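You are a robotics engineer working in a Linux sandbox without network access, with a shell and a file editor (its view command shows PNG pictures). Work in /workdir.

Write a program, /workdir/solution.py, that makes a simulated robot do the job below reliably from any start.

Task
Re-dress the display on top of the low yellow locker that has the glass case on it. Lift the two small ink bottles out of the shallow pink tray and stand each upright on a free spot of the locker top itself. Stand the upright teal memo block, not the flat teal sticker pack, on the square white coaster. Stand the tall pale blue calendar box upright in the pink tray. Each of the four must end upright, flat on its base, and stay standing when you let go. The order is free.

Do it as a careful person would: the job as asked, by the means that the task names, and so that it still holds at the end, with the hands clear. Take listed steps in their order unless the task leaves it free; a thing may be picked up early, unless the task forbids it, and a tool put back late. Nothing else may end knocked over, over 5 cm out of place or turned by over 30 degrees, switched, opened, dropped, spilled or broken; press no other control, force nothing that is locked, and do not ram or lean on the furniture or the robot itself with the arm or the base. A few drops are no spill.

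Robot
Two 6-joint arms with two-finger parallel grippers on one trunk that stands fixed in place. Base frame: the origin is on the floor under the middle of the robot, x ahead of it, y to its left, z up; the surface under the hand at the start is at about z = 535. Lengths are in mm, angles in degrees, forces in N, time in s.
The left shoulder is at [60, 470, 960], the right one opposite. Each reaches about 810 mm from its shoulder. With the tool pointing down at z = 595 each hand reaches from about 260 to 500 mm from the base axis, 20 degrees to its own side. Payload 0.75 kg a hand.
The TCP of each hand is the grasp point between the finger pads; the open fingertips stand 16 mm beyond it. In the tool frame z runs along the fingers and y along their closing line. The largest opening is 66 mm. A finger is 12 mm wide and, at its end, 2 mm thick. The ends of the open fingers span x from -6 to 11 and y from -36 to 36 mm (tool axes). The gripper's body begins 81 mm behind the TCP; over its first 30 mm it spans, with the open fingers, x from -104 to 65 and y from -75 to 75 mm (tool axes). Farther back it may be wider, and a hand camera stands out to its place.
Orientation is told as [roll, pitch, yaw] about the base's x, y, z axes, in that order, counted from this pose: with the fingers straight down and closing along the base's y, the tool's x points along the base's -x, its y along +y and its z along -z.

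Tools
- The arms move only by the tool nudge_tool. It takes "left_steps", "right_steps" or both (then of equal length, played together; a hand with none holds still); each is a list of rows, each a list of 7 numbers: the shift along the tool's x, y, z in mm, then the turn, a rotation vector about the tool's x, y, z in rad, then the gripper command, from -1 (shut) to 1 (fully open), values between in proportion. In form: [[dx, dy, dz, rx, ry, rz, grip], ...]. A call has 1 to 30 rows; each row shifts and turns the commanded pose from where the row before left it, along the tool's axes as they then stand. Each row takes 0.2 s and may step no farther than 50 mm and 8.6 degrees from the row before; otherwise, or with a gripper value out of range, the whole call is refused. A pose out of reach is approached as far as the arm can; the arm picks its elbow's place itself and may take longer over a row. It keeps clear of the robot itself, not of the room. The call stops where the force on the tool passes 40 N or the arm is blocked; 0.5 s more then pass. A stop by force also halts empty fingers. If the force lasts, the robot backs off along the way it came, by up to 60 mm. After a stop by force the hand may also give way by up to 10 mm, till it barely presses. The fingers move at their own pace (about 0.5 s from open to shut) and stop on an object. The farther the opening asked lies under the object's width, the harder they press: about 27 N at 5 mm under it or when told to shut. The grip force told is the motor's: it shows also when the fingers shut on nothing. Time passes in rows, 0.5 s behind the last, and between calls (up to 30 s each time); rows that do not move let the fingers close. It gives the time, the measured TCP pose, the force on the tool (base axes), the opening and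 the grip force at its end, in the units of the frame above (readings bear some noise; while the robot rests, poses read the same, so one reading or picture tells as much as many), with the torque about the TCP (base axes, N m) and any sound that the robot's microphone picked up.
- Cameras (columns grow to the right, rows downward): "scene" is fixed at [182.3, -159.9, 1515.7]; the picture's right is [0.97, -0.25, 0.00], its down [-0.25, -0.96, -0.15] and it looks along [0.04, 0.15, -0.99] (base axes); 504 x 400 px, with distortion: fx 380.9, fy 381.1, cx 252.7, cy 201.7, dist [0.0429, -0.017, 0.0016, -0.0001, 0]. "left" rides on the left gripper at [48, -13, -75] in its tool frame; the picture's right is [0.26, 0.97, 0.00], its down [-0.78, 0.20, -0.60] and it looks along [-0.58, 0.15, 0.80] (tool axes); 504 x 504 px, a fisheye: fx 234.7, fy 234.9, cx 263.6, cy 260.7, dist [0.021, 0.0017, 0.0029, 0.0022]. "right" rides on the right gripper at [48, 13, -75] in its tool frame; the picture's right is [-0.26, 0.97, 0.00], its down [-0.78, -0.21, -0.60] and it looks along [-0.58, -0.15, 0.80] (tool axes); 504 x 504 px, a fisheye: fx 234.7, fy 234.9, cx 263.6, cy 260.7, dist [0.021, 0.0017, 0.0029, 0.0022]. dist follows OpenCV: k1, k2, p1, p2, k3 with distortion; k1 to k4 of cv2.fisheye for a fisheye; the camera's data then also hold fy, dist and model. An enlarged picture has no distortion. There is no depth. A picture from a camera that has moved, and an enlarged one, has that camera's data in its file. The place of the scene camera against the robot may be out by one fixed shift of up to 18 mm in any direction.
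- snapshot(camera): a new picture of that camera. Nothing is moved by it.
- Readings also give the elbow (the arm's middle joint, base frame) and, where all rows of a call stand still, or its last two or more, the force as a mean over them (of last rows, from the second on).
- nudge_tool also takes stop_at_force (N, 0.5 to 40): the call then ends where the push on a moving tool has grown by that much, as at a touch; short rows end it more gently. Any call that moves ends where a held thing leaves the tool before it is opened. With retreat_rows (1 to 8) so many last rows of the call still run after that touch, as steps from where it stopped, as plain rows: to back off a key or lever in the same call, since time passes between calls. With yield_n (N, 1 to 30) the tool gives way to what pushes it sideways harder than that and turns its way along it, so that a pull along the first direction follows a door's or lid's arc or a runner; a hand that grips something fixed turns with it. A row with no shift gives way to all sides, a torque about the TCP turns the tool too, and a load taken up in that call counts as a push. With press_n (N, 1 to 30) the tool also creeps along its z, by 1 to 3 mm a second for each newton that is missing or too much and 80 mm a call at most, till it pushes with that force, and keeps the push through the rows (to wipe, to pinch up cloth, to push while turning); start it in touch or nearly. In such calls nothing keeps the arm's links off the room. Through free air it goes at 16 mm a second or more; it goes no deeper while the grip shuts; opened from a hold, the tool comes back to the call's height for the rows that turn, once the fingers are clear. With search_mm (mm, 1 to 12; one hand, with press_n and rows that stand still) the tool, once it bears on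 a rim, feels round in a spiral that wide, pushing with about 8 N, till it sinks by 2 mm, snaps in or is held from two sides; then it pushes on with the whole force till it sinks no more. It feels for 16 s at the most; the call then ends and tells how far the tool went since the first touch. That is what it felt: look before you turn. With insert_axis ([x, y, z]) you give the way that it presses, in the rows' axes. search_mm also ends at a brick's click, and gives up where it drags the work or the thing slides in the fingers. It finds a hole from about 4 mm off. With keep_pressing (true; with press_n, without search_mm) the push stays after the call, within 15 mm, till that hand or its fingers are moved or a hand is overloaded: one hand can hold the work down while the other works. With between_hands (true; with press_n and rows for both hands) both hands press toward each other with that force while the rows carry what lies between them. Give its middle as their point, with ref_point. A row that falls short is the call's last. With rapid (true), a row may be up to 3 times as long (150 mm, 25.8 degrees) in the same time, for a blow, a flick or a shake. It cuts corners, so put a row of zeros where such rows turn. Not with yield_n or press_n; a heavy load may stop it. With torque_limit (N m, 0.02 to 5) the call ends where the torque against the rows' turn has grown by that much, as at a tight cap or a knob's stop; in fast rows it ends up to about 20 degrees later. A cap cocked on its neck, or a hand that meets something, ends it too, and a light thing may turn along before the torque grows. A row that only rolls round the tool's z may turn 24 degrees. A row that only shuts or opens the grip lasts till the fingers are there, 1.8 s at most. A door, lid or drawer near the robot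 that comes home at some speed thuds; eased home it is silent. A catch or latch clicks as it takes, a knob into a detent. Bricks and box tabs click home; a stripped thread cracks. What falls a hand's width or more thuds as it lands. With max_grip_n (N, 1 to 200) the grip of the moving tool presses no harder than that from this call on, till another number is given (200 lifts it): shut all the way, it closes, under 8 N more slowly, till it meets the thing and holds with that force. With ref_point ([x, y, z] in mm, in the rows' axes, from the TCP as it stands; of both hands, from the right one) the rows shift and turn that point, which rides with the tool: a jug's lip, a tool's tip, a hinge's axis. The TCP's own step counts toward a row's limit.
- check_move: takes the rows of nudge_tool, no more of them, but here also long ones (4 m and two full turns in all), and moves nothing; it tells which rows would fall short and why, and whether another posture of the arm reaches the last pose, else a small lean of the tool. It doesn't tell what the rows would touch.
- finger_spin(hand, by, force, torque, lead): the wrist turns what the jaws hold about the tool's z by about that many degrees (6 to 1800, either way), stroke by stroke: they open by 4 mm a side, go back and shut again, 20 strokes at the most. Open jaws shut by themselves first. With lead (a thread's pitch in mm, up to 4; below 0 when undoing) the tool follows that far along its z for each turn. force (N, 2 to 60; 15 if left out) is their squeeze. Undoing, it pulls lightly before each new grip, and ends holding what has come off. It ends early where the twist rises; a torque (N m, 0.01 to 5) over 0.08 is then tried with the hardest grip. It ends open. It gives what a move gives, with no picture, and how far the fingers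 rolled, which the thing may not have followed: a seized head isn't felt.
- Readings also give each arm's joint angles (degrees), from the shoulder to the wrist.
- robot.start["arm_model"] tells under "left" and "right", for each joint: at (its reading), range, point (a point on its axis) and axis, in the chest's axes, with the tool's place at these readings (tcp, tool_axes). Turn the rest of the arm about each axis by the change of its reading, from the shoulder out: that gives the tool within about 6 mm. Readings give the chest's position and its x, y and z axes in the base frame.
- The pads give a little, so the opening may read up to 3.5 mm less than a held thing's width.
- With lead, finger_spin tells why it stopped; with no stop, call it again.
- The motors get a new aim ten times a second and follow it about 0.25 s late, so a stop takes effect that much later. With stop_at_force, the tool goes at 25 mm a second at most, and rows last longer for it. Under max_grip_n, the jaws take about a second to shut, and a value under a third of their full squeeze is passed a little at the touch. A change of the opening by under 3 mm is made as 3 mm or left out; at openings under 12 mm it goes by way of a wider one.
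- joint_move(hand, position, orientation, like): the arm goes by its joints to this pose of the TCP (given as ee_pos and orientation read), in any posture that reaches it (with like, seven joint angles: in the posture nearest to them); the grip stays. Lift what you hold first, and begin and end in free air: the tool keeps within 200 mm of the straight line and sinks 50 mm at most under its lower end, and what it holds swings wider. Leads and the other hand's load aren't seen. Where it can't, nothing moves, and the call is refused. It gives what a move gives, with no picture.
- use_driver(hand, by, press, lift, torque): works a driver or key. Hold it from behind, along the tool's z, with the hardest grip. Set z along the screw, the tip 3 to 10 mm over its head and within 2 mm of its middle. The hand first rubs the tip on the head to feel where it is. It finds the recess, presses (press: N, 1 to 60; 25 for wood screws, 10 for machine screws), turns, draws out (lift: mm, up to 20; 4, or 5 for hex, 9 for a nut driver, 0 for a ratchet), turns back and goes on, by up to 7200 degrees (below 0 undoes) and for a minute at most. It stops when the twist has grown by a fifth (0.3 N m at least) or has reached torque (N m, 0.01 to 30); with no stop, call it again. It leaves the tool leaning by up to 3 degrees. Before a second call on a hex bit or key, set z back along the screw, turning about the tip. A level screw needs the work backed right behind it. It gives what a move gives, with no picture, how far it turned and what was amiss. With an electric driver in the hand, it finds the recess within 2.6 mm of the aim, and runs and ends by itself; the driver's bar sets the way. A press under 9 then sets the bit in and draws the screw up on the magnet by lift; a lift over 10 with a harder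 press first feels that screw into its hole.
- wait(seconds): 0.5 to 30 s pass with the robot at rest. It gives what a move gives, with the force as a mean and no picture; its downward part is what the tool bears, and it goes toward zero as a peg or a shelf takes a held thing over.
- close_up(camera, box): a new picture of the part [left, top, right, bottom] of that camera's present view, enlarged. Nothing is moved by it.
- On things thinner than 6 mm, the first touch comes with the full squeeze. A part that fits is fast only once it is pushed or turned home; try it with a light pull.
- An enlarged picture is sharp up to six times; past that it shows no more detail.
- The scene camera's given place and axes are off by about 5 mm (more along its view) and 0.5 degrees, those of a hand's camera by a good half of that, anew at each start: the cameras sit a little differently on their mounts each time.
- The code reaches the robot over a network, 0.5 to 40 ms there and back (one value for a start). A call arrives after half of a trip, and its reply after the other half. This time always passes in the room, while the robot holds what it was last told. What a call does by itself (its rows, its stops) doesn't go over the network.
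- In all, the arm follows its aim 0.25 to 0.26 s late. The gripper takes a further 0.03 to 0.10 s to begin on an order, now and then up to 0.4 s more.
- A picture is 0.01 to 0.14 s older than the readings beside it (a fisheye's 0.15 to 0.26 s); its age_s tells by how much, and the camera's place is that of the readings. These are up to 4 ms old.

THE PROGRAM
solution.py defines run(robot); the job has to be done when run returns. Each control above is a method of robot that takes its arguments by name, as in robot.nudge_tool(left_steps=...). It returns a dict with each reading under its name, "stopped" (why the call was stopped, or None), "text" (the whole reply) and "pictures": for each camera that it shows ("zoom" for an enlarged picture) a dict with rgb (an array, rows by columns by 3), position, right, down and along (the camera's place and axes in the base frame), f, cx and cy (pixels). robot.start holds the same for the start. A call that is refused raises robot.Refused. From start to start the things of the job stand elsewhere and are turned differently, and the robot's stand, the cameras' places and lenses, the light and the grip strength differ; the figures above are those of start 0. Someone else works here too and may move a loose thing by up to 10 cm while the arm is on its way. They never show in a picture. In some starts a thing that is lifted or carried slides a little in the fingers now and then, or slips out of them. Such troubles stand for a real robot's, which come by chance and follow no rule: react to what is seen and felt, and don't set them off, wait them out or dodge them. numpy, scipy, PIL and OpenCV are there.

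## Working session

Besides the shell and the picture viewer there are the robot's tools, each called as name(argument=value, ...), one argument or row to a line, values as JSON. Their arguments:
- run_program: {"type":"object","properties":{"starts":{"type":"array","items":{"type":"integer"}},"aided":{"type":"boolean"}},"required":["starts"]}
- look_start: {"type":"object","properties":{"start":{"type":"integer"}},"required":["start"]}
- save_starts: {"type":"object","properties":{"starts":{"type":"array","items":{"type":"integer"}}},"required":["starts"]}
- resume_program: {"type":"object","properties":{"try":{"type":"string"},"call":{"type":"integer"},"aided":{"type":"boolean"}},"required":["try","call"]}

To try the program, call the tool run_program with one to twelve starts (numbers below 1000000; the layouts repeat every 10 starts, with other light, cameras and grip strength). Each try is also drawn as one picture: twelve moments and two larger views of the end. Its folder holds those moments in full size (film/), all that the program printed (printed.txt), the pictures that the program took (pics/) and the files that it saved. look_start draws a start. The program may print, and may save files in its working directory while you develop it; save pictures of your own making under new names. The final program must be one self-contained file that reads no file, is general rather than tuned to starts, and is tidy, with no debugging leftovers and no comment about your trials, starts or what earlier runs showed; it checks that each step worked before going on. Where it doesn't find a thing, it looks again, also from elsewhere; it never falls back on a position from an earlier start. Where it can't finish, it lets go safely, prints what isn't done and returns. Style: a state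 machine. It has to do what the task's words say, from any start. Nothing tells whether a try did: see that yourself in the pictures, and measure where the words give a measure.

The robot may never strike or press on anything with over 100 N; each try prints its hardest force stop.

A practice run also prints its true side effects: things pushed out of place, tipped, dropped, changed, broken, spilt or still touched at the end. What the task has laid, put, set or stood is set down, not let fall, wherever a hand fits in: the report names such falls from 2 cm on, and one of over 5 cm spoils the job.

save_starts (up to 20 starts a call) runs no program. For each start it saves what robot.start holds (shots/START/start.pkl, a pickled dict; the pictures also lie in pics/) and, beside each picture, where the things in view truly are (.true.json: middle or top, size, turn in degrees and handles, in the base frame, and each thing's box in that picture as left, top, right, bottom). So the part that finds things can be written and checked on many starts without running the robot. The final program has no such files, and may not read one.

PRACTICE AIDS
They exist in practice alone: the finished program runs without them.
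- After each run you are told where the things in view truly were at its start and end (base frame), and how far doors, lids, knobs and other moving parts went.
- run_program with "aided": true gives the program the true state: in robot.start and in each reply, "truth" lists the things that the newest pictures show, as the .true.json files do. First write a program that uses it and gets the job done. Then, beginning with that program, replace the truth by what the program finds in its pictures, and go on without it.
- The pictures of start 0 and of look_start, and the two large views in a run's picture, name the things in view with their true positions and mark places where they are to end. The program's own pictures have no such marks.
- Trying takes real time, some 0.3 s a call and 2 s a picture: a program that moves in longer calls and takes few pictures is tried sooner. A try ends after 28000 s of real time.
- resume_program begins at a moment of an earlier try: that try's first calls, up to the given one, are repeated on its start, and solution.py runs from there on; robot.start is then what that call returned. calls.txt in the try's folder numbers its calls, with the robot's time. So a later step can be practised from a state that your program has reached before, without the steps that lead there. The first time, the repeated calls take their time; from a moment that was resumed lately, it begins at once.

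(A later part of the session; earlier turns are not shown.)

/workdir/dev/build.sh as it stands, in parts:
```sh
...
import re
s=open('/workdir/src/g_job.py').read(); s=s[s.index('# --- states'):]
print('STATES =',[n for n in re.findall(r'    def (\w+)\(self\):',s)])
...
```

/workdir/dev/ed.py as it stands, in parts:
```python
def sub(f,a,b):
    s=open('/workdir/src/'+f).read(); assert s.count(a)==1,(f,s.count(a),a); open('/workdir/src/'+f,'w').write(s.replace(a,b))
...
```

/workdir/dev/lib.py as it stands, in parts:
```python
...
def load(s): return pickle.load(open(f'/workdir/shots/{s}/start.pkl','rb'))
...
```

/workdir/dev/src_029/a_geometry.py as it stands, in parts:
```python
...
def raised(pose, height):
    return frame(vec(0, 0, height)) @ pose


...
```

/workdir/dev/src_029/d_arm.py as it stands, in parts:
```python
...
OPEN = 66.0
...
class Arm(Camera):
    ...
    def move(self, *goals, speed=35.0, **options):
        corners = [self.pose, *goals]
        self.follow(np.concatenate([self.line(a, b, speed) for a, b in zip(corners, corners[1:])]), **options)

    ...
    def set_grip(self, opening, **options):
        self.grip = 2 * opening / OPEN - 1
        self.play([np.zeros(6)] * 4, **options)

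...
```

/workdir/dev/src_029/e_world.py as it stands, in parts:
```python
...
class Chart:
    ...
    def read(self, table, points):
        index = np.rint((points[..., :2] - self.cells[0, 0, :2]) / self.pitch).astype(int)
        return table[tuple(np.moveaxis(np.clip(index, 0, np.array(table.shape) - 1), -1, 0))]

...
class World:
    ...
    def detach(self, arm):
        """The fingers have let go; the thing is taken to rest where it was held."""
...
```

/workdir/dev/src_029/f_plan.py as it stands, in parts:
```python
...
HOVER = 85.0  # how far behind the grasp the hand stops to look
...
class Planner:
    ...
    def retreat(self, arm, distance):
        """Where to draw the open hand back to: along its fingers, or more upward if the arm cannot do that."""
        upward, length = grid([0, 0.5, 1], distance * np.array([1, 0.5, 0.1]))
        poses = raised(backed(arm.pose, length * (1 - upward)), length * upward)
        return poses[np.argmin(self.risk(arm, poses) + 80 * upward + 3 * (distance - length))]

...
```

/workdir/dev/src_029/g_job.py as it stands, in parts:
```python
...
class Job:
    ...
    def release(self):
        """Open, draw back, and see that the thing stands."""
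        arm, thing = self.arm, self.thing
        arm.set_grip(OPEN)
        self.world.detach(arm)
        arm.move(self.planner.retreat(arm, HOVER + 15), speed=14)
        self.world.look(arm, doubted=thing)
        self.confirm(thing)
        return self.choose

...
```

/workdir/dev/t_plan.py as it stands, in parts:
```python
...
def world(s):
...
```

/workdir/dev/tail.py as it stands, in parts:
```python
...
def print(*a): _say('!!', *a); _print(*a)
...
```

View /workdir/view/o.png

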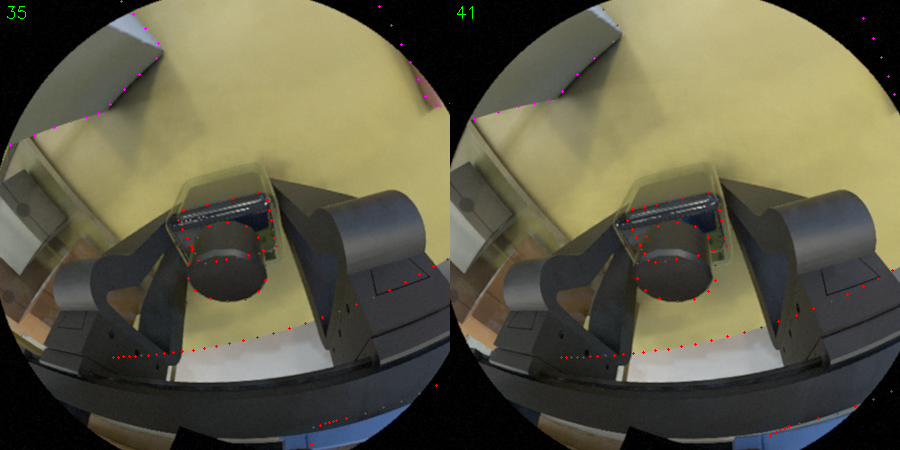

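```bash
cd /workdir && cat > dev/t_rel.py <<'E'
import pickle,glob,sys,numpy as np
from scipy.spatial.transform import Rotation as R
np.set_printoptions(precision=1,suppress=True,linewidth=200)
A=[]
for run in sorted(r for g in sys.argv[1:] for r in glob.glob('/workdir/runs/'+g)):
    D=pickle.load(open(run+'/log.pkl','rb')); prev={}; hold=None; look=None
    for n,(name,k,r) in enumerate(D['log'],1):
        if name=='snapshot': look=r; continue
        h='left' if 'left_steps' in k else 'right'; g=k[h+'_steps'][-1][6]
        if h in prev and prev[h][0]<0 and g>0 and prev[h][1][h+'_gripper_width']>10:
            p=prev[h][1]; d=np.subtract(r[h+'_ee_pos'],p[h+'_ee_pos'])
            y=R.from_euler('xyz',p[h+'_orientation'],degrees=True).as_matrix()[:,1]
            A.append((int(run.split('start')[1]),n,p[h+'_gripper_width'],d@y,d[2],p[h+'_ee_pos'][2],p[h+'_ft_force'][2],r[h+'_ft_force'][2]))
        prev[h]=(g,r)
A=np.array(A)
for nm,m in(('bottle',(A[:,2]>31)&(A[:,2]<43)),('box',(A[:,2]<31)|(A[:,2]>43))):
    b=A[m]; print(nm,len(b),'side',np.percentile(abs(b[:,3]),[50,90,97,100]),'dz',np.percentile(b[:,4],[0,10,50,90,100]),'F',np.percentile(b[:,6],[10,50,90]),np.percentile(b[:,7],[10,50,90,100]))
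    print(b[np.argsort(-abs(b[:,3]))[:4]])
E
python3 dev/t_rel.py '019*' '020*' '022*' '023*' '029*' | head -14; grep "look r" runs/029*1080/log.txt | sed -n 2,9p | sed 's/  */ /g' | cut -c1-170
```

```text
bottle 106 side [0.8 2.1 3.4 7.6] dz [-5.2 -3.8 -2.   0.   0.5] F [11.1 14.6 17.7] [ 1.9  8.8 10.5 21.6]
[[1080.    39.    41.    -7.6   -0.2  551.3   20.8   -6.9]
 [1080.    56.    41.2   -7.     0.5  551.1   14.7   21.6]
 [  81.   127.    41.3    3.8   -4.1  566.6   17.6    8.3]
 [  77.    70.    41.2   -3.5   -4.4  562.6   15.7    9.1]]
box 108 side [0.4 1.3 2.4 3.1] dz [-5.8 -2.3 -0.5  0.   0.4] F [ 8.2 11.6 14.4] [-1.3  6.7  9.3 10.5]
[[  76.   149.    29.4   -3.1   -5.1  604.4   18.     9.3]
 [  83.   223.    29.2    2.9   -4.6  614.2   12.1    4.9]
 [1026.   149.    29.2   -2.7   -4.7  603.9   20.2    9.1]
 [1040.   111.    44.4   -2.5   -2.2  619.6   15.5    5.8]]
#7 look r 2.0s [-18. 16.3 9.2 1.9 -0.5 -5.9] loc 91/27 tra 100/100 coa 100/63 mem 100/17 cal 97/94 whi 86/85 bla 100/54 tea 73/88 pin 100/11 tal 100/16 low 100/27
#10 look r 1.1s [-17.9 10.3 8.6 1.4 -1.1 -6.1] loc 58/20 tra 84/93 coa 60/86 mem 67/100 cal 100/22 whi 84/78 bla 82/66 tea 65/100 pin 61/100 tal 100/36
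#12 look r 1.8s [-16.7 10.2 8.3 1. -1.2 -6.2] loc 28/12 tra 81/66 coa 37/97 mem 34/57 whi 64/80 bla 82/66 tea 65/100 pin 53/100 tal 100/33
#14 look r 1.7s [-16.6 9.6 8.5 1.4 -1. -6.1] tra 92/54 coa 40/84 mem 40/25 whi 65/48 bla 95/54 tea 57/100 pin 0/100 tal 81/30
#16 look r 0.3s [-16.6 9.6 8.5 1.4 -0.9 -6.1] tra 100/39 coa 54/28 mem 33/15 whi 68/46 bla 100/42 tea 57/100 pin 0/100 hold [ 1.2 -1.9 23.7 126.6 -126.7 -0.8]
#19 look r 0.3s [-16.8 9.5 8.6 1.1 -0.9 -6.2] tra 100/37 coa 55/47 mem 50/20 whi 78/33 bla 100/38 tea 61/100 pin 57/100 hold [ 1. -1.9 23.8 126.6 -126.7 -0.6]
#21 look r 0.2s [-17.3 10.9 8.8 1.3 -1. -6.2] loc 72/10 tra 100/27 bla 100/40 low 82/47 hold [ 0.9 -2. 24. 126.6 -126.7 -0.6]
#23 look r 0.3s [-16.7 12.9 8.3 1.4 -1.1 -6.2] tra 100/33 cal 100/20 whi 77/21 bla 90/50 hold [ 0.9 -2. 24. 126.6 -126.6 -0.4]
```

```bash
cd /workdir && cat > solution.py <<'E'
def run(robot):
    def go(rows):
        r=robot.nudge_tool(right_steps=rows)
        print(r['right_ee_pos'],r['right_ft_force'],r['right_gripper_width'],r['stopped'])
    g=2*49/66-1
    go([[0,0,0,0,0,0,g]]*4)
    go([[0,0,-5,0,0,0,g]]*4+[[0,0,0,0,0,0,g]]*2)
    go([[0,0,0,0,0,0,1]]*4)
E
```

```text
(no output)
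```

resume_program(
  try="029_start1080",
  call=38,
)

```text
start 1080: the program ran to its end; ended at 82 s after 3 calls; force stops 0; side effects: none; picture: runs/030_start1080/film.png
truly, at the start (base frame, mm): ink bottle middle [375.0, -190.0, 567.0], turned -166.0 degrees; near locker top top [370.0, -190.0, 535.0], turned -90.0 degrees; ink bottle middle [357.0, -122.0, 567.0], turned -166.0 degrees; memo block middle [470.0, 173.0, 585.0], turned 67.0 degrees; coaster middle [270.0, 66.0, 537.0], turned -160.0 degrees; boxed desk calendar middle [297.0, -354.0, 590.0], turned 4.0 degrees; nib drying tray middle [366.0, -156.0, 542.0], turned -76.0 degrees; candy pouch middle [605.0, -262.0, 750.0], turned -91.0 degrees; wooden bookmark middle [470.0, 35.0, 640.0], turned -90.0 degrees; wooden bookmark middle [473.0, 35.0, 640.0], turned -90.0 degrees; wooden bookmark middle [476.0, 35.0, 640.0], turned -90.0 degrees; potted plant middle [598.0, -288.0, 1022.0], turned 61.0 degrees; display glass middle [460.0, 35.0, 600.0], turned 0.0 degrees; candy pouch middle [604.0, -134.0, 750.0], turned -89.0 degrees; candy pouch middle [671.0, -267.0, 750.0], turned -91.0 degrees; sticker pack middle [383.0, 166.0, 539.0], turned -90.0 degrees
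truly, at the end (base frame, mm): ink bottle middle [436.0, -342.0, 563.0], turned 76.0 degrees; near locker top top [370.0, -190.0, 535.0], turned -90.0 degrees; ink bottle middle [357.0, -122.0, 567.0], turned -166.0 degrees; memo block middle [470.0, 173.0, 585.0], turned 67.0 degrees; coaster middle [270.0, 66.0, 537.0], turned -160.0 degrees; boxed desk calendar middle [297.0, -354.0, 590.0], turned 4.0 degrees; nib drying tray middle [366.0, -156.0, 542.0], turned -76.0 degrees; enamel pin box middle [440.0, -490.0, 574.0], turned -88.0 degrees; enamel pin box middle [360.0, -490.0, 554.0], turned -91.0 degrees; enamel pin box middle [390.0, -580.0, 571.0], turned -85.0 degrees; candy pouch middle [605.0, -262.0, 750.0], turned -91.0 degrees; display glass middle [490.0, -74.0, 573.0], turned 0.0 degrees; glass display case middle [410.0, -630.0, 582.0], turned -90.0 degrees; near locker third door middle [217.0, -396.0, 363.0], turned to 0.0 degrees (shut 0.0, open 105.0); wooden bookmark middle [519.0, -74.0, 633.0], turned -90.0 degrees; wooden bookmark middle [521.0, -74.0, 632.0], turned -90.0 degrees
truly, parts that move: glass display case lid turns from 0 (shut) to 100 (open) degrees: -0 at the start, -0 to -0 on the way, -0 at the end; near locker third door turns from 0 (shut) to 105 (open) degrees: 0 at the start, 0 to 0 on the way, 0 at the end
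[440.8, -342.0, 550.7] [-10.6, -3.6, 20.7] 48.5 None
[430.6, -345.0, 551.6] [11.1, 3.8, -16.3] 49.1 None
[429.2, -344.7, 552.6] [6.4, 1.9, -13.9] 66.0 None
```

```bash
cd /workdir && python3 - <<'E'
exec(open('dev/ed.py').read())
sub('g_job.py','''        arm.set_grip(OPEN)
        self.world.detach(arm)
        arm.move(self.planner.retreat(arm, HOVER + 15), speed=14)
''','''        arm.set_grip(min(OPEN, arm.opening + 9) if thing.small else OPEN)
        self.world.detach(arm)
        if thing.small:  # the fingertips may touch the ground, so they rise before they open wide
            arm.move(raised(arm.pose, 7), speed=4)
            arm.set_grip(OPEN)
        arm.move(self.planner.retreat(arm, HOVER + 15), speed=14)
''')
E
dev/build.sh final; awk 'length>120{print FILENAME": "FNR": "length}' src/*.py; python3 -m pyflakes solution.py 2>&1 | head; python3 - <<'E'
import re,ast
s=open('/workdir/solution.py').read(); t=ast.parse(s)
names={n.name for n in ast.walk(t) if isinstance(n,(ast.FunctionDef,ast.ClassDef))}|{n.id for n in ast.walk(t) if isinstance(n,ast.Name) and isinstance(n.ctx,ast.Store)}|{n.attr for n in ast.walk(t) if isinstance(n,ast.Attribute) and isinstance(n.ctx,ast.Store)}
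print([n for n in names if len(re.findall(r'\b'+n+r'\b',s))<2])
for f in ast.walk(t):
    if isinstance(f,ast.FunctionDef):
        used={n.id for n in ast.walk(f) if isinstance(n,ast.Name) and isinstance(n.ctx,ast.Load)}
        st={n.id for n in ast.walk(f) if isinstance(n,ast.Name) and isinstance(n.ctx,ast.Store)}|{a.arg for a in f.args.args}
        u=st-used-{'_','self'}
        if u: print(f.name,u)
E
grep -n "options" src/*.py | cut -c1-140; dev/build.sh
```

```text
1816 solution.py
python3.13: No module named pyflakes
[]
src/d_arm.py:133:    def follow(self, poses, **options):
src/d_arm.py:148:        self.play(rows + [np.zeros(6)] * 2, **options)
src/d_arm.py:160:    def move(self, *goals, speed=35.0, **options):
src/d_arm.py:162:        self.follow(np.concatenate([self.line(a, b, speed) for a, b in zip(corners, corners[1:])]), **options)
src/d_arm.py:182:    def set_grip(self, opening, **options):
src/d_arm.py:184:        self.play([np.zeros(6)] * 4, **options)
src/d_arm.py:186:    def play(self, rows, **options):
src/d_arm.py:189:            reply = self.robot.nudge_tool(**{f"{self.name}_steps": steps}, **options)
src/f_plan.py:230:        options = sorted(
src/f_plan.py:235:        for cost, lift, aside, along, share in options:
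src/f_plan.py:244:            yield options[-1][0] + lift / 10, [first, *vias, last, goal]
1864 solution.py
```

```bash
cd /workdir && ls && ls src dev && wc -l src/*.py && cat dev/build.sh
```

```text
dev
pics
runs
shots
solution.py
src
start0
view
dev:
bad.py
brief.py
bset.pkl
bset.py
build.sh
bumps.py
clip.pkl
col.py
col2.py
dbg.py
drift.pkl
drift.py
ed.py
env.py
err.pkl
est.pkl
est.py
fit0.py
fric.py
held.py
holds.py
kin.py
knock.py
lag.py
layouts.json
lg.sh
lib.py
meas.py
mont.py
moves.py
ov.py
rep.py
resume.py
shift.py
show.py
show2.py
slides.py
slips.py
src_011
src_012
src_013b
src_015
src_018
src_020
src_022
src_029
summ.py
t_absent.py
t_arm.py
t_b2.py
t_b3.py
t_bot.py
t_chart.py
t_clip.py
t_det.py
t_first.py
t_fr.py
t_free.py
t_grain.py
t_like.py
t_log.py
t_ly2.py
t_ly3.py
t_lying.py
t_map.py
t_plan.py
t_rank.py
t_refind.py
t_rel.py
tail.py
tilts.py
tr.py
v.py

src:
a_geometry.py
b_things.py
c_view.py
d_arm.py
e_world.py
f_plan.py
g_job.py
  198 src/a_geometry.py
  128 src/b_things.py
  219 src/c_view.py
  193 src/d_arm.py
  428 src/e_world.py
  261 src/f_plan.py
  389 src/g_job.py
 1816 total
#!/bin/bash
cd /workdir; cat src/[a-z]_*.py > solution.py
if [ "$1" != final ]; then
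python3 - <<'PY' >> solution.py
import re
s=open('/workdir/src/g_job.py').read(); s=s[s.index('# --- states'):]
print('STATES =',[n for n in re.findall(r'    def (\w+)\(self\):',s)])
PY
cat dev/tail.py >> solution.py; fi
python3 -c "import solution" && wc -l solution.py
```

```bash
cd /workdir && cat src/d_arm.py
```

```text
# ---------------------------------------------------------------------- arms

def finger(side):
    profile = ((16, -6, 6, 2.5), (-40, -12, 30, 17), (-58, -15, 33, 19), (-85, -15, 22, 20))
    return Solid(np.array([(x, side * y, z) for z, *span, thick in profile
                           for x in span for y in (0, thick)], float))


FINGERS = {side: finger(side) for side in (-1, 1)}
UPPER_ARM, FOREARM, WRIST = 305.9, 300.0, 200.0
LINK = Solid(block((-40, 330), 100, 120), pitch=400)
RAIL_SHADOW = Solid(block((-400, -100), 2000, (-100, -61)), pitch=2000)  # hidden from a hand's own camera
OPEN = 66.0
# Joints: waist, rise of the upper arm, bend of the elbow, then roll, pitch and roll of the wrist.
LOWEST = np.array([-150, 9.7, 15, -120, 12, -171]) * DEG
HIGHEST = np.array([150, 150, 150, 120, 120, 171]) * DEG
EASY = np.array([10, 5, 15, 30, 15, 20]) * DEG  # a comfortable distance from those limits
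SAG = np.array([0, 0.42, 0.1, 0, 0, 0]) * DEG  # a joint trails its command by SAG +- FRICTION
FRICTION = np.array([0.12, 1.05, 0.28, 0.06, 0.1, 0.05]) * DEG
BEAM = Solid(block((-200, 177), 2000, (-182, -97)), pitch=2000)  # it carries the arms; from the chest
# Balls (x, y, z, radius) on forearm and hand that have to stay off that beam.
FOREARM_BALLS = np.array([(x, 0, 0, 26) for x in (150, 200, 250, 300)], float)
HAND_BALLS = np.array([(0, 0, -160, 28), (0, 0, -120, 28), (-78, 0, -112, 31), (50, 0, -77, 8),
                       (0, 63, -95, 15), (0, -63, -95, 15)], float)


def tool_pose(reply, hand):
    turn = Rotation.from_euler("xyz", reply[f"{hand}_orientation"], degrees=True)
    return frame(reply[f"{hand}_ee_pos"], turn.as_rotvec()) @ TOOL_DOWN


class Trouble(Exception):
    """A step did not work."""


class Camera:
    """A camera on a carrier whose pose is read with a small error."""

    def __init__(self, name, read, picture):
        self.name, self.read = name, read
        self.mount = inverse(read) @ lens_pose(picture)
        self.error = np.zeros(6)
        self.influence = np.eye(6)  # how each part of the error moves the pose
        self.pose = self.last_look = read

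    def locate(self):
        self.pose = nudged(self.read, self.error)


class Arm(Camera):
    """One arm. All poses that go in or out are true ones; the reading's error is allowed for."""

    def __init__(self, robot, name):
        super().__init__(name, tool_pose(robot.start, name), robot.start["pictures"][name])
        self.robot = robot
        self.side = 1 if name == "left" else -1
        self.chest = frame(robot.start["chest position"])
        self.shoulder = self.chest[:3, 3] + (60, 470 * self.side, 0)
        self.error = np.zeros(18)  # six parts each: in base axes, at the joints, in tool axes
        self.bias = np.zeros(3)  # from the reading of the tool's place to where its camera's pictures put it
        self.grip = 1.0
        self.slack = np.zeros(6)  # where in its friction band each joint is, -1 to 1
        self.load = None
        self.body = [Solid(block((-24, 28), 150, (-112, -81))),
                     Solid(block(80, 80, (-240, -100)), pitch=20),
                     Solid(block((-104, -30), 46, (-145, -81))),
                     Solid(block((38, 65), sorted((0, -28 * self.side)), (-92, -62)))]
        self.take(robot.start)

    def take(self, reply):
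        self.read = frame(self.bias) @ tool_pose(reply, self.name)
        self.opening = reply[f"{self.name}_gripper_width"]
        self.locate()

    def align(self, eye):
        """Make the reading agree with the camera's place that came with a picture."""
        shift = eye - (self.read @ self.mount)[:3, 3]
        self.bias, self.read = self.bias + shift, frame(shift) @ self.read
        self.locate()

    def locate(self):
        joints = self.solve(self.read) + self.error[6:12]
        tool, moved = self.links(joints)[2], self.links(joints + 1e-4 * np.eye(6))[2]
        self.pose = nudged(tool, self.error[:6]) @ frame(self.error[12:15], self.error[15:])
        self.influence = np.hstack([np.eye(6), difference(tool, moved).T / 1e-4,
                                    np.kron(np.eye(2), self.pose[:3, :3])])

    def parts(self, opening=None):
        """The hand's solids with their poses in the tool frame."""
        half = (self.opening if opening is None else opening) / 2
        return ([(solid, frame((0, side * half, 0))) for side, solid in FINGERS.items()]
                + [(solid, np.eye(4)) for solid in self.body])

    def links(self, joints):
        """Frames of upper arm, forearm and tool for these joint angles."""
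        waist, rise, bend, roll, pitch, twist = np.moveaxis(joints, -1, 0)
        upper = frame(self.shoulder, vec(0, 0, waist)) @ frame(turn=vec(0, -rise, 0))
        fore = upper @ frame((UPPER_ARM, 0, 0), vec(0, bend, 0))
        tool = (fore @ frame((FOREARM, 0, 0), vec(roll, 0, 0)) @ frame(turn=vec(0, pitch, 0))
                @ frame(turn=vec(twist, 0, 0)) @ frame((WRIST, 0, 0), (0, 90 * DEG, 0)))
        return upper, fore, tool

    def joints(self, poses):
        """The joint angles that the motors read at these poses."""
        tools = poses @ inverse(frame(self.error[12:15], self.error[15:]))
        return self.solve(nudged(tools, -self.error[:6])) - self.error[6:12]

    def solve(self, poses):
        """The joint angles for which links() gives these poses of the tool."""
        x, y, z = np.moveaxis(poses[..., :3, 3] - WRIST * poses[..., :3, 2] - self.shoulder, -1, 0)
        stretch = (x * x + y * y + z * z - UPPER_ARM ** 2 - FOREARM ** 2) / (2 * UPPER_ARM * FOREARM)
        waist, bend = np.arctan2(y, x), np.arccos(np.clip(stretch, -1, 1))
        rise = np.arctan2(z, np.hypot(x, y)) + np.arctan2(FOREARM * np.sin(bend),
                                                          UPPER_ARM + FOREARM * np.cos(bend))
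        fore = frame(turn=vec(0, 0, waist)) @ frame(turn=vec(0, bend - rise, 0))
        m = inverse(fore) @ poses @ frame(turn=(0, -90 * DEG, 0))
        return np.stack([waist, rise, bend, np.arctan2(m[..., 1, 0], -m[..., 2, 0]),
                         np.arccos(np.clip(m[..., 0, 0], -1, 1)),
                         np.arctan2(m[..., 0, 1], m[..., 0, 2])], -1)

    def strain(self, poses):
        """A cost for poses near the joints' limits or the robot's body; BARRED or more beyond."""
        joints = self.joints(poses)
        margin = np.minimum(joints - LOWEST, HIGHEST - joints)
        cost = (6 * ramp(margin, EASY, 0) ** 2 + 8 * ramp(margin, 0.6 * DEG, 0)
                + BARRED * (margin < 0) * (1 - margin)).sum(-1)
        gap = np.min([(BEAM.distance(self.chest, placed(link, balls[:, :3])) - balls[:, 3]).min(-1)
                      for link, balls in zip(self.links(joints)[1:], (FOREARM_BALLS, HAND_BALLS))], 0)
        return cost + closeness(gap - 4, 25)

    def follow(self, poses, **options):
        """Go through the poses, one a row, leading each joint by what friction holds it back."""
        joints = self.joints(np.array([self.pose, *poses]))
        if np.abs(np.diff(joints, axis=0)).max() > 90 * DEG:
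            raise Trouble("the wrist cannot turn that way")
        slack = [self.slack]
        for change in np.diff(joints, axis=0):
            slack.append(np.clip(slack[-1] + change / (0.06 * DEG), -1, 1))
        commands = self.links(joints + SAG + FRICTION * np.array(slack))[2]
        rows = []
        for step in difference(np.eye(4), inverse(commands[:-1]) @ commands[1:]):
            count = int(max(np.linalg.norm(step[:3]) / 48, np.linalg.norm(step[3:]) / 0.145)) + 1
            rows += [np.r_[turned(frame(turn=-step[3:] * k / count), step[:3]), step[3:]] / count
                     for k in range(count)]
        self.slack = slack[-1]
        self.play(rows + [np.zeros(6)] * 2, **options)
        if offset(self.pose, poses[-1]) > 35:
            raise Trouble(f"the {self.name} arm fell short of its goal")

    def line(self, start, end, speed):
        """Poses in a straight line, at most speed mm or 7 degrees apart, with a soft start and end."""
        spin = self.spin(start, end)
        step = 10 * difference(*between(start, end, spin, np.array([0, 0.1])))
        length = max(np.linalg.norm(step[:3]) / speed, np.linalg.norm(step[3:]) / (7 * DEG))
        shares = np.linspace(0, 1, int(1.6 * length) + 3)[1:]
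        return between(start, end, spin, shares - 0.095 * np.sin(2 * np.pi * shares))

    def move(self, *goals, speed=35.0, **options):
        corners = [self.pose, *goals]
        self.follow(np.concatenate([self.line(a, b, speed) for a, b in zip(corners, corners[1:])]), **options)

    def reach(self, goal, speed=12.0):
        """Move, and make up for what the soft joints fell short."""
        for count in range(5):
            before = offset(self.pose, goal)
            if before < 1.2 + 0.3 * count:
                break
            self.move(goal, speed=speed)
            if offset(self.pose, goal) > max(6.5, 0.7 * before):
                raise Trouble(f"the {self.name} hand is held back")

    def spin(self, start, end):
        """The turn about the vertical from start to end, the way round that the wrist allows."""
        a, b = self.joints(np.array([start, end]))
        expected = (b - a) @ (1, 0, 0, -1, 0, -1)
        m = end[:3, :3] @ start[:3, :3].T
        angle = np.arctan2(m[1, 0] - m[0, 1], m[0, 0] + m[1, 1])
        return expected + (angle - expected + np.pi) % (2 * np.pi) - np.pi

    def set_grip(self, opening, **options):
        self.grip = 2 * opening / OPEN - 1
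        self.play([np.zeros(6)] * 4, **options)

    def play(self, rows, **options):
        for first in range(0, len(rows), 30):
            steps = [[*map(float, row), self.grip] for row in rows[first:first + 30]]
            reply = self.robot.nudge_tool(**{f"{self.name}_steps": steps}, **options)
            self.take(reply)
            if reply["stopped"]:
                self.slack = np.zeros(6)
                raise Trouble(f"the {self.name} arm stopped: {reply['stopped']}")
```

```bash
cd /workdir && grep -n "options\|max_grip\|stop_at_force" src/*.py | head -30; cat src/g_job.py
```

```text
src/d_arm.py:133:    def follow(self, poses, **options):
src/d_arm.py:148:        self.play(rows + [np.zeros(6)] * 2, **options)
src/d_arm.py:160:    def move(self, *goals, speed=35.0, **options):
src/d_arm.py:162:        self.follow(np.concatenate([self.line(a, b, speed) for a, b in zip(corners, corners[1:])]), **options)
src/d_arm.py:182:    def set_grip(self, opening, **options):
src/d_arm.py:184:        self.play([np.zeros(6)] * 4, **options)
src/d_arm.py:186:    def play(self, rows, **options):
src/d_arm.py:189:            reply = self.robot.nudge_tool(**{f"{self.name}_steps": steps}, **options)
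src/f_plan.py:230:        options = sorted(
src/f_plan.py:235:        for cost, lift, aside, along, share in options:
src/f_plan.py:244:            yield options[-1][0] + lift / 10, [first, *vias, last, goal]


# ------------------------------------------------------------- state machine

ATTEMPTS = 10  # for each thing
TROUBLES = 25  # in all
LEG = 50.0  # how far a thing is carried between two looks
EMPTY = 5.0  # fingers this close together hold nothing
SLIDE = 13.0  # a thing that has moved this far in the fingers is taken anew
TRAY_INSIDE = (66.0, 51.0)  # half length and half width


class Job:
    """Each state does one step, checks it, and returns the next state."""

    def __init__(self, robot):
        self.world = World(robot)
        self.planner = Planner(self.world)
        self.things = self.world.things
        self.attempts = dict.fromkeys(BASES, 0)
        self.troubles = self.rounds = 0
        self.setbacks = 0  # troubles since the present thing was taken
        self.arm = self.thing = self.base = None
        self.grasp = None  # the tool's pose in the thing's frame
        self.goal = None  # the thing's pose in its base's frame
        self.first_hold = None  # how it sat in the fingers when it was taken
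        self.trusted_hold = self.trusted_width = None  # how it sat when the present move was planned

    def run(self):
        state = self.survey
        while state:
            try:
                state = state()
            except (Trouble, self.world.robot.Refused) as trouble:
                print(f"{state.__name__}: {trouble}")
                self.troubles += 1
                state = self.recover if self.troubles < TROUBLES + 5 else None
        for name in self.undone():
            print(f"Not done: the {name} does not stand on the {BASES[name]}.")

    # --- checks

    def stands(self, thing):
        """Whether the thing has been stood upright where it is to end."""
        base = self.things[BASES[thing.name]]
        if not (thing.known and base.known) or thing.dropped or self.world.holder(thing):
            return False
        if thing.pose[2, 2] < np.cos(3.2 * DEG):
            return False
        foot = placed(thing.pose, block(*thing.size[:2], 0))
        if base.furniture:
            others = [other for other in self.world.known if other is not thing and not other.furniture]
            return self.world.inland(foot).min() > 10 and all(
                other.solids[0].distance(other.pose, foot + (0, 0, 2)).min() > 4 for other in others)
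        limits = TRAY_INSIDE if base.name == "tray" else (49.0, 49.0)
        blur = 1 if thing is self.thing else 6  # the others were last seen from afar
        return (np.abs(placed(inverse(base.pose), foot)[:, :2]) < np.add(limits, blur)).all()

    def undone(self):
        return [name for name in BASES if not self.stands(self.things[name])]

    def missing(self):
        needed = [*BASES, *BASES.values(), "tall glass", "low glass"]
        return [thing for thing in self.things.values() if thing.name in needed and not thing.known]

    def agenda(self):
        """The things that can be taken on now: the bottles first, from right to left."""
        ready = [self.things[name] for name in self.undone()
                 if self.things[name].known and self.things[BASES[name]].known
                 and self.attempts[name] < ATTEMPTS and not self.in_the_way(self.things[BASES[name]])]
        return sorted(ready, key=lambda thing: thing.pose[1, 3] if thing.small else np.inf)

    def trust_hold(self):
        self.world.refresh()
        self.trusted_hold, self.trusted_width = self.thing.hold, self.arm.opening

    def confirm(self, thing):
        """Check the last picture, and the fingers if they hold the thing."""
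        if not self.world.holder(thing):
            if not thing.in_sight:
                raise Trouble(f"the {thing.name} is not seen where it should be")
        elif ((thing.evidence < 0 and not thing.steady) or offset(self.trusted_hold, thing.hold) > SLIDE
              or abs(self.arm.opening - self.trusted_width) > 3.5):
            raise Trouble(f"the {thing.name} does not sit in the fingers as it did")

    def in_the_way(self, base):
        """Whether a thing that belongs elsewhere is on this base."""
        others = [self.things[name] for name in BASES if BASES[name] != base.name]
        return not base.furniture and any(
            gaps(other.solids[0], other.pose[None], base.solids[0], base.pose)[0] < 0
            if other.known else base.name == "tray" and "bottle" in other.name for other in others)

    # --- moves

    def travel(self, arm, goal):
        """Go by a clear way; with a load, in short legs and with a look at it between them."""
        self.world.refresh()
        corners = self.planner.route(arm, goal)[1]
        if not corners:
            raise Trouble(f"there is no clear way for the {arm.name} hand")
        if not arm.load:
            return arm.move(*corners)
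        stops = []
        for a, b in zip([arm.pose] + corners, corners):
            legs = int(offset(a, b) / LEG) + 1
            stops += list(between(a, b, arm.spin(a, b), np.arange(1, legs + 1) / legs))
        stops = np.array(stops)
        clear = self.planner.risk(arm, stops) < BARRED
        for count, stop in enumerate(stops[:-1], 1):
            if offset(arm.pose, stop) > 12:
                arm.move(stop, speed=14)
                self.world.look(arm)
                self.confirm(arm.load)
                if (clear & (self.planner.risk(arm, stops) >= BARRED))[count:].any():
                    raise Trouble(f"the way for the {arm.load.name} is not clear after all")
        arm.move(goal, speed=14)

    def park(self, arm):
        goal = frame((300, 450 * arm.side, 850)) @ TOOL_DOWN
        if offset(arm.pose, goal) < 40:
            return
        if self.things["locker"].known:
            self.travel(arm, goal)
        else:  # the shelf may be close, so draw straight back before rising
            back = frame((min(0, 390 - arm.pose[0, 3]), 0, 0)) @ arm.pose
            arm.move(back, raised(back, max(0, goal[2, 3] - back[2, 3])), goal)

    def use(self, arm):
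        for other in self.world.arms:
            if other is not arm:
                self.park(other)
        self.arm = arm

    def view_from_above(self, spot, turn):
        """Look down at this spot with the nearer hand, from above everything on the locker."""
        arm = min(self.world.arms, key=lambda arm: np.linalg.norm(arm.shoulder - spot))
        self.use(arm)
        self.travel(arm, flat(np.clip(spot[0], 290, 380), spot[1], 790, turn * DEG) @ TOOL_DOWN)
        self.world.look(arm, self.things.values())

    def settle(self, target, watched, tolerance=2.0):
        """Go to target(), which follows what the pictures show, till the hand is there."""
        for _ in range(4):
            self.arm.reach(target())
            self.world.look(self.arm, doubted=watched)
            self.confirm(watched)
            error = offset(self.arm.pose, target())
            if error < tolerance or error > 25:
                break
        return error < 2 * tolerance

    def above(self, height):
        """The tool's pose that holds the thing this high over its goal."""
        return raised(self.base.pose @ self.goal, height) @ inverse(self.thing.hold)

    def hover(self, height):
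        if not self.settle(lambda: self.above(height), self.thing):
            raise Trouble(f"the {self.thing.name} could not be lined up over the {self.base.name}")

    def face_base(self, over):
        """Go to this pose, or beside it where the held thing does not hide its base, and look."""
        arm = self.arm
        ahead, aside = unit(over[:3, 0] * (1, 1, 0)), unit(over[:3, 1] * (1, 1, 0)) * arm.side
        shifts = [25 * aside, -45 * ahead, 60 * aside, -60 * aside, 0 * aside, 130 * aside, -130 * aside]
        poses = over[None] if self.base.furniture else frame(shifts) @ over
        costs = self.planner.risk(arm, poses) + 3 * np.arange(len(poses))
        for pose in poses[cheapest(costs, 7)]:
            self.travel(arm, pose)
            self.world.look(arm, doubted=None if self.base.furniture else self.base)
            self.confirm(self.thing)
            if self.base.astray:
                self.world.look(self.world.scene, doubted=self.base)
            if self.base.furniture or self.base.in_sight:
                return
        raise Trouble(f"the place on the {self.base.name} cannot be seen")

    # --- states

    def survey(self):
        """Clear the view and find everything, from more places as long as something is missing."""
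        for arm in self.world.arms:
            self.park(arm)
        self.world.look(self.world.scene, self.things.values())
        for turn, y in ((0, -100), (0, 150), (40, -300), (-40, 300), (70, -50), (-70, 50)):
            missing = self.missing()
            if not missing or (abs(turn) > 40 and not {t.name for t in missing} & {*BASES, *BASES.values()}):
                break
            guess = missing[0].pose
            if guess is None:
                guess = self.things["tray"].pose if missing[0].small else missing[0].hint
            spot = vec(340, y, TOP) if guess is None or abs(turn) == 40 else guess[:3, 3]
            self.view_from_above(spot, turn + (0, 25, -25)[self.rounds % 3])
        return self.choose

    def choose(self):
        """Take on the first thing that can be done now, by way of a free spot if need be."""
        self.planner.hurried = False
        for thing in self.agenda() if self.troubles < TROUBLES else ():
            for base in dict.fromkeys((self.things[BASES[thing.name]], self.things["locker"])):
                cost, arm, grasp = self.planner.pick(thing, base)
                if cost < BARRED:
                    self.attempts[thing.name] += 1
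                    self.thing, self.base, self.grasp = thing, base, inverse(thing.pose) @ grasp
                    self.use(arm)
                    return self.approach
            print(f"No safe grasp for the {thing.name} as it is seen to stand.")
        return self.finish

    def approach(self):
        """Go in by steps, looking each time; plan anew if the thing is no longer where it was."""
        arm, thing = self.arm, self.thing
        planned = thing.pose
        self.planner.tried.append(planned @ self.grasp)
        hovers = backed(planned @ self.grasp, HOVER + np.array([40, 20, 0]))
        self.travel(arm, hovers[np.argmin(self.planner.risk(arm, hovers) + (0, 4, 8))])
        self.world.look(arm, doubted=thing)
        self.confirm(thing)
        for distance in (48, 0):
            grasp = (thing.pose @ self.grasp)[None]
            cost = self.planner.access(arm, thing, grasp) + arm.strain(grasp)
            if offset(planned, thing.pose) > 20 or cost[0] >= BARRED:
                return self.choose
            if not self.settle(lambda: backed(thing.pose @ self.grasp, distance), thing, 2.5):
                raise Trouble(f"the fingers could not be set round the {thing.name}")
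        return self.take

    def take(self):
        """Close the fingers and feel that they hold the thing."""
        arm, thing = self.arm, self.thing
        thing.handled = True
        arm.set_grip(0)
        if not thing.fits(arm.opening):
            raise Trouble(f"the fingers closed to {arm.opening} mm, not on the {thing.name}")
        self.world.attach(arm, thing)
        self.world.look(arm)
        self.first_hold, self.setbacks, thing.dropped = thing.hold, 0, False
        return self.lift

    def lift(self):
        """Raise the thing to carrying height and see that it came along."""
        arm, thing = self.arm, self.thing
        self.trust_hold()
        arm.reach(raised(arm.pose, max(0, TOP + LIFT - thing.bottom)))
        self.world.look(arm)
        self.confirm(thing)
        self.trust_hold()
        return self.carry

    def carry(self):
        """Bring the thing over its place, and again if that is found to have changed."""
        arm, thing, base = self.arm, self.thing, self.base
        for _ in range(4):
            goal = self.planner.delivery(arm, base)
            if goal is None:
                raise Trouble(f"the {thing.name} cannot be brought to the {base.name} in this grasp")
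            self.goal = inverse(base.pose) @ goal
            foreseen = self.planner.access(arm, thing, self.above(0)[None])[0]
            self.face_base(self.above(LIFT + TOP - goal[2, 3]))
            if self.in_the_way(base):
                raise Trouble(f"the {base.name} is not free")
            spot = vec(*placed(goal, vec(0, 0, [thing.size[2] / 2]))[0, :2], [TOP])
            if (offset(goal, base.pose @ self.goal) < 15
                    and self.planner.access(arm, thing, self.above(0)[None])[0] < foreseen + 5
                    and (not base.furniture or self.planner.room(thing, spot)[0] > 8)):
                return self.line_up
        raise Trouble(f"the place for the {thing.name} keeps changing")

    def line_up(self):
        """Bring the thing right over its place, still clear of any rim."""
        self.arm.move(self.above(LIFT + TOP - (self.base.pose @ self.goal)[2, 3]), speed=12)
        self.hover(18)
        return self.set_down

    def set_down(self):
        """Lower the thing in small steps till the arm no longer follows."""
        arm, thing = self.arm, self.thing
        self.hover(6)
        stalls = 0
        for _ in range(6):
            before = arm.pose[2, 3]
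            height = before - self.above(0)[2, 3]
            arm.move(self.above(height - 4), speed=3)
            if before - arm.pose[2, 3] < 2.7:
                stalls += 1
                if height < (5 if stalls == 1 else 8):
                    return self.release
                if stalls > 1:
                    break
        raise Trouble(f"the {thing.name} did not come to rest on the {self.base.name}")

    def put_down(self):
        """Lower the thing where it is till it rests."""
        arm, shortfall = self.arm, 0
        for _ in range(60):
            goal = raised(arm.pose, -5)
            arm.move(goal, speed=4)
            shortfall = 0.6 * shortfall + arm.pose[2, 3] - goal[2, 3]
            if shortfall > 3.2:
                break
        return self.release

    def release(self):
        """Open, draw back, and see that the thing stands."""
        arm, thing = self.arm, self.thing
        arm.set_grip(min(OPEN, arm.opening + 9) if thing.small else OPEN)
        self.world.detach(arm)
        if thing.small:  # the fingertips may touch the ground, so they rise before they open wide
            arm.move(raised(arm.pose, 7), speed=4)
            arm.set_grip(OPEN)
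        arm.move(self.planner.retreat(arm, HOVER + 15), speed=14)
        self.world.look(arm, doubted=thing)
        self.confirm(thing)
        return self.choose

    def recover(self):
        """Feel whether the thing is still in hand."""
        if self.arm is None:
            return self.survey
        if self.arm.load:
            self.arm.set_grip(0)
            if self.arm.opening > EMPTY and self.setbacks < 7:
                return self.try_again
            self.thing.dropped = True
        return self.back_off

    def try_again(self):
        """Go on with the thing in hand, unless it has slid far or the trouble comes back."""
        arm, thing = self.arm, self.thing
        self.setbacks += 1
        self.world.look(arm)
        if self.setbacks > 5 or (thing.evidence < 0 and not thing.fits(arm.opening)):
            return self.put_down
        if self.setbacks > 3 or offset(self.first_hold, thing.hold) > SLIDE or not thing.fits(arm.opening):
            return self.set_aside
        if self.setbacks > 2:
            self.base, self.planner.hurried = self.things["locker"], True
        return self.lift

    def set_aside(self):
        """Bring the thing low over the nearest level place, to be stood there and taken anew."""
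        arm, locker = self.arm, self.things["locker"]
        self.trust_hold()
        goal, way = self.planner.refuge(arm)
        if goal is None:
            self.base, self.planner.hurried = locker, True
            return self.lift if self.setbacks < 5 else self.put_down
        self.base, self.goal = locker, inverse(locker.pose) @ goal
        arm.move(*way, speed=7)
        return self.set_down

    def back_off(self):
        """Get clear with the hand open, and give up what is no longer seen where it was."""
        arm = self.arm
        if arm.opening > EMPTY:
            arm.set_grip(OPEN)
        self.world.detach(arm)
        if arm.pose[2, 3] < 740:
            arm.move(self.planner.retreat(arm, 80), speed=14)
        arm.set_grip(OPEN)
        self.world.look(arm, doubted=self.thing)
        for sought in (self.thing, self.base):
            if sought and not sought.furniture and not sought.in_sight:
                sought.known = False
        return self.survey

    def finish(self):
        """With the hands clear, see once more that everything stands; go on if it does not."""
        for arm in self.world.arms:
            self.park(arm)
        self.world.look(self.world.scene, self.things.values())
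        self.rounds += 1
        for thing in (self.things[name] for name in {*BASES, *BASES.values()} - {"locker"}):
            if not (thing.known or thing.handled):  # what was seen before may have been something else
                thing.pose = thing.hint = None
            thing.known &= thing.evidence > -0.15
        if not self.undone() or self.rounds > 3 or self.troubles >= TROUBLES:
            return None
        return self.inspect

    def inspect(self):
        """Look at what is not done from near by, and from another side each time."""
        for thing in self.agenda():
            self.view_from_above(thing.middle, (-35, 0, 35)[self.rounds % 3])
            thing.known = thing.in_sight
        return self.survey


def run(robot):
    Job(robot).run()
```

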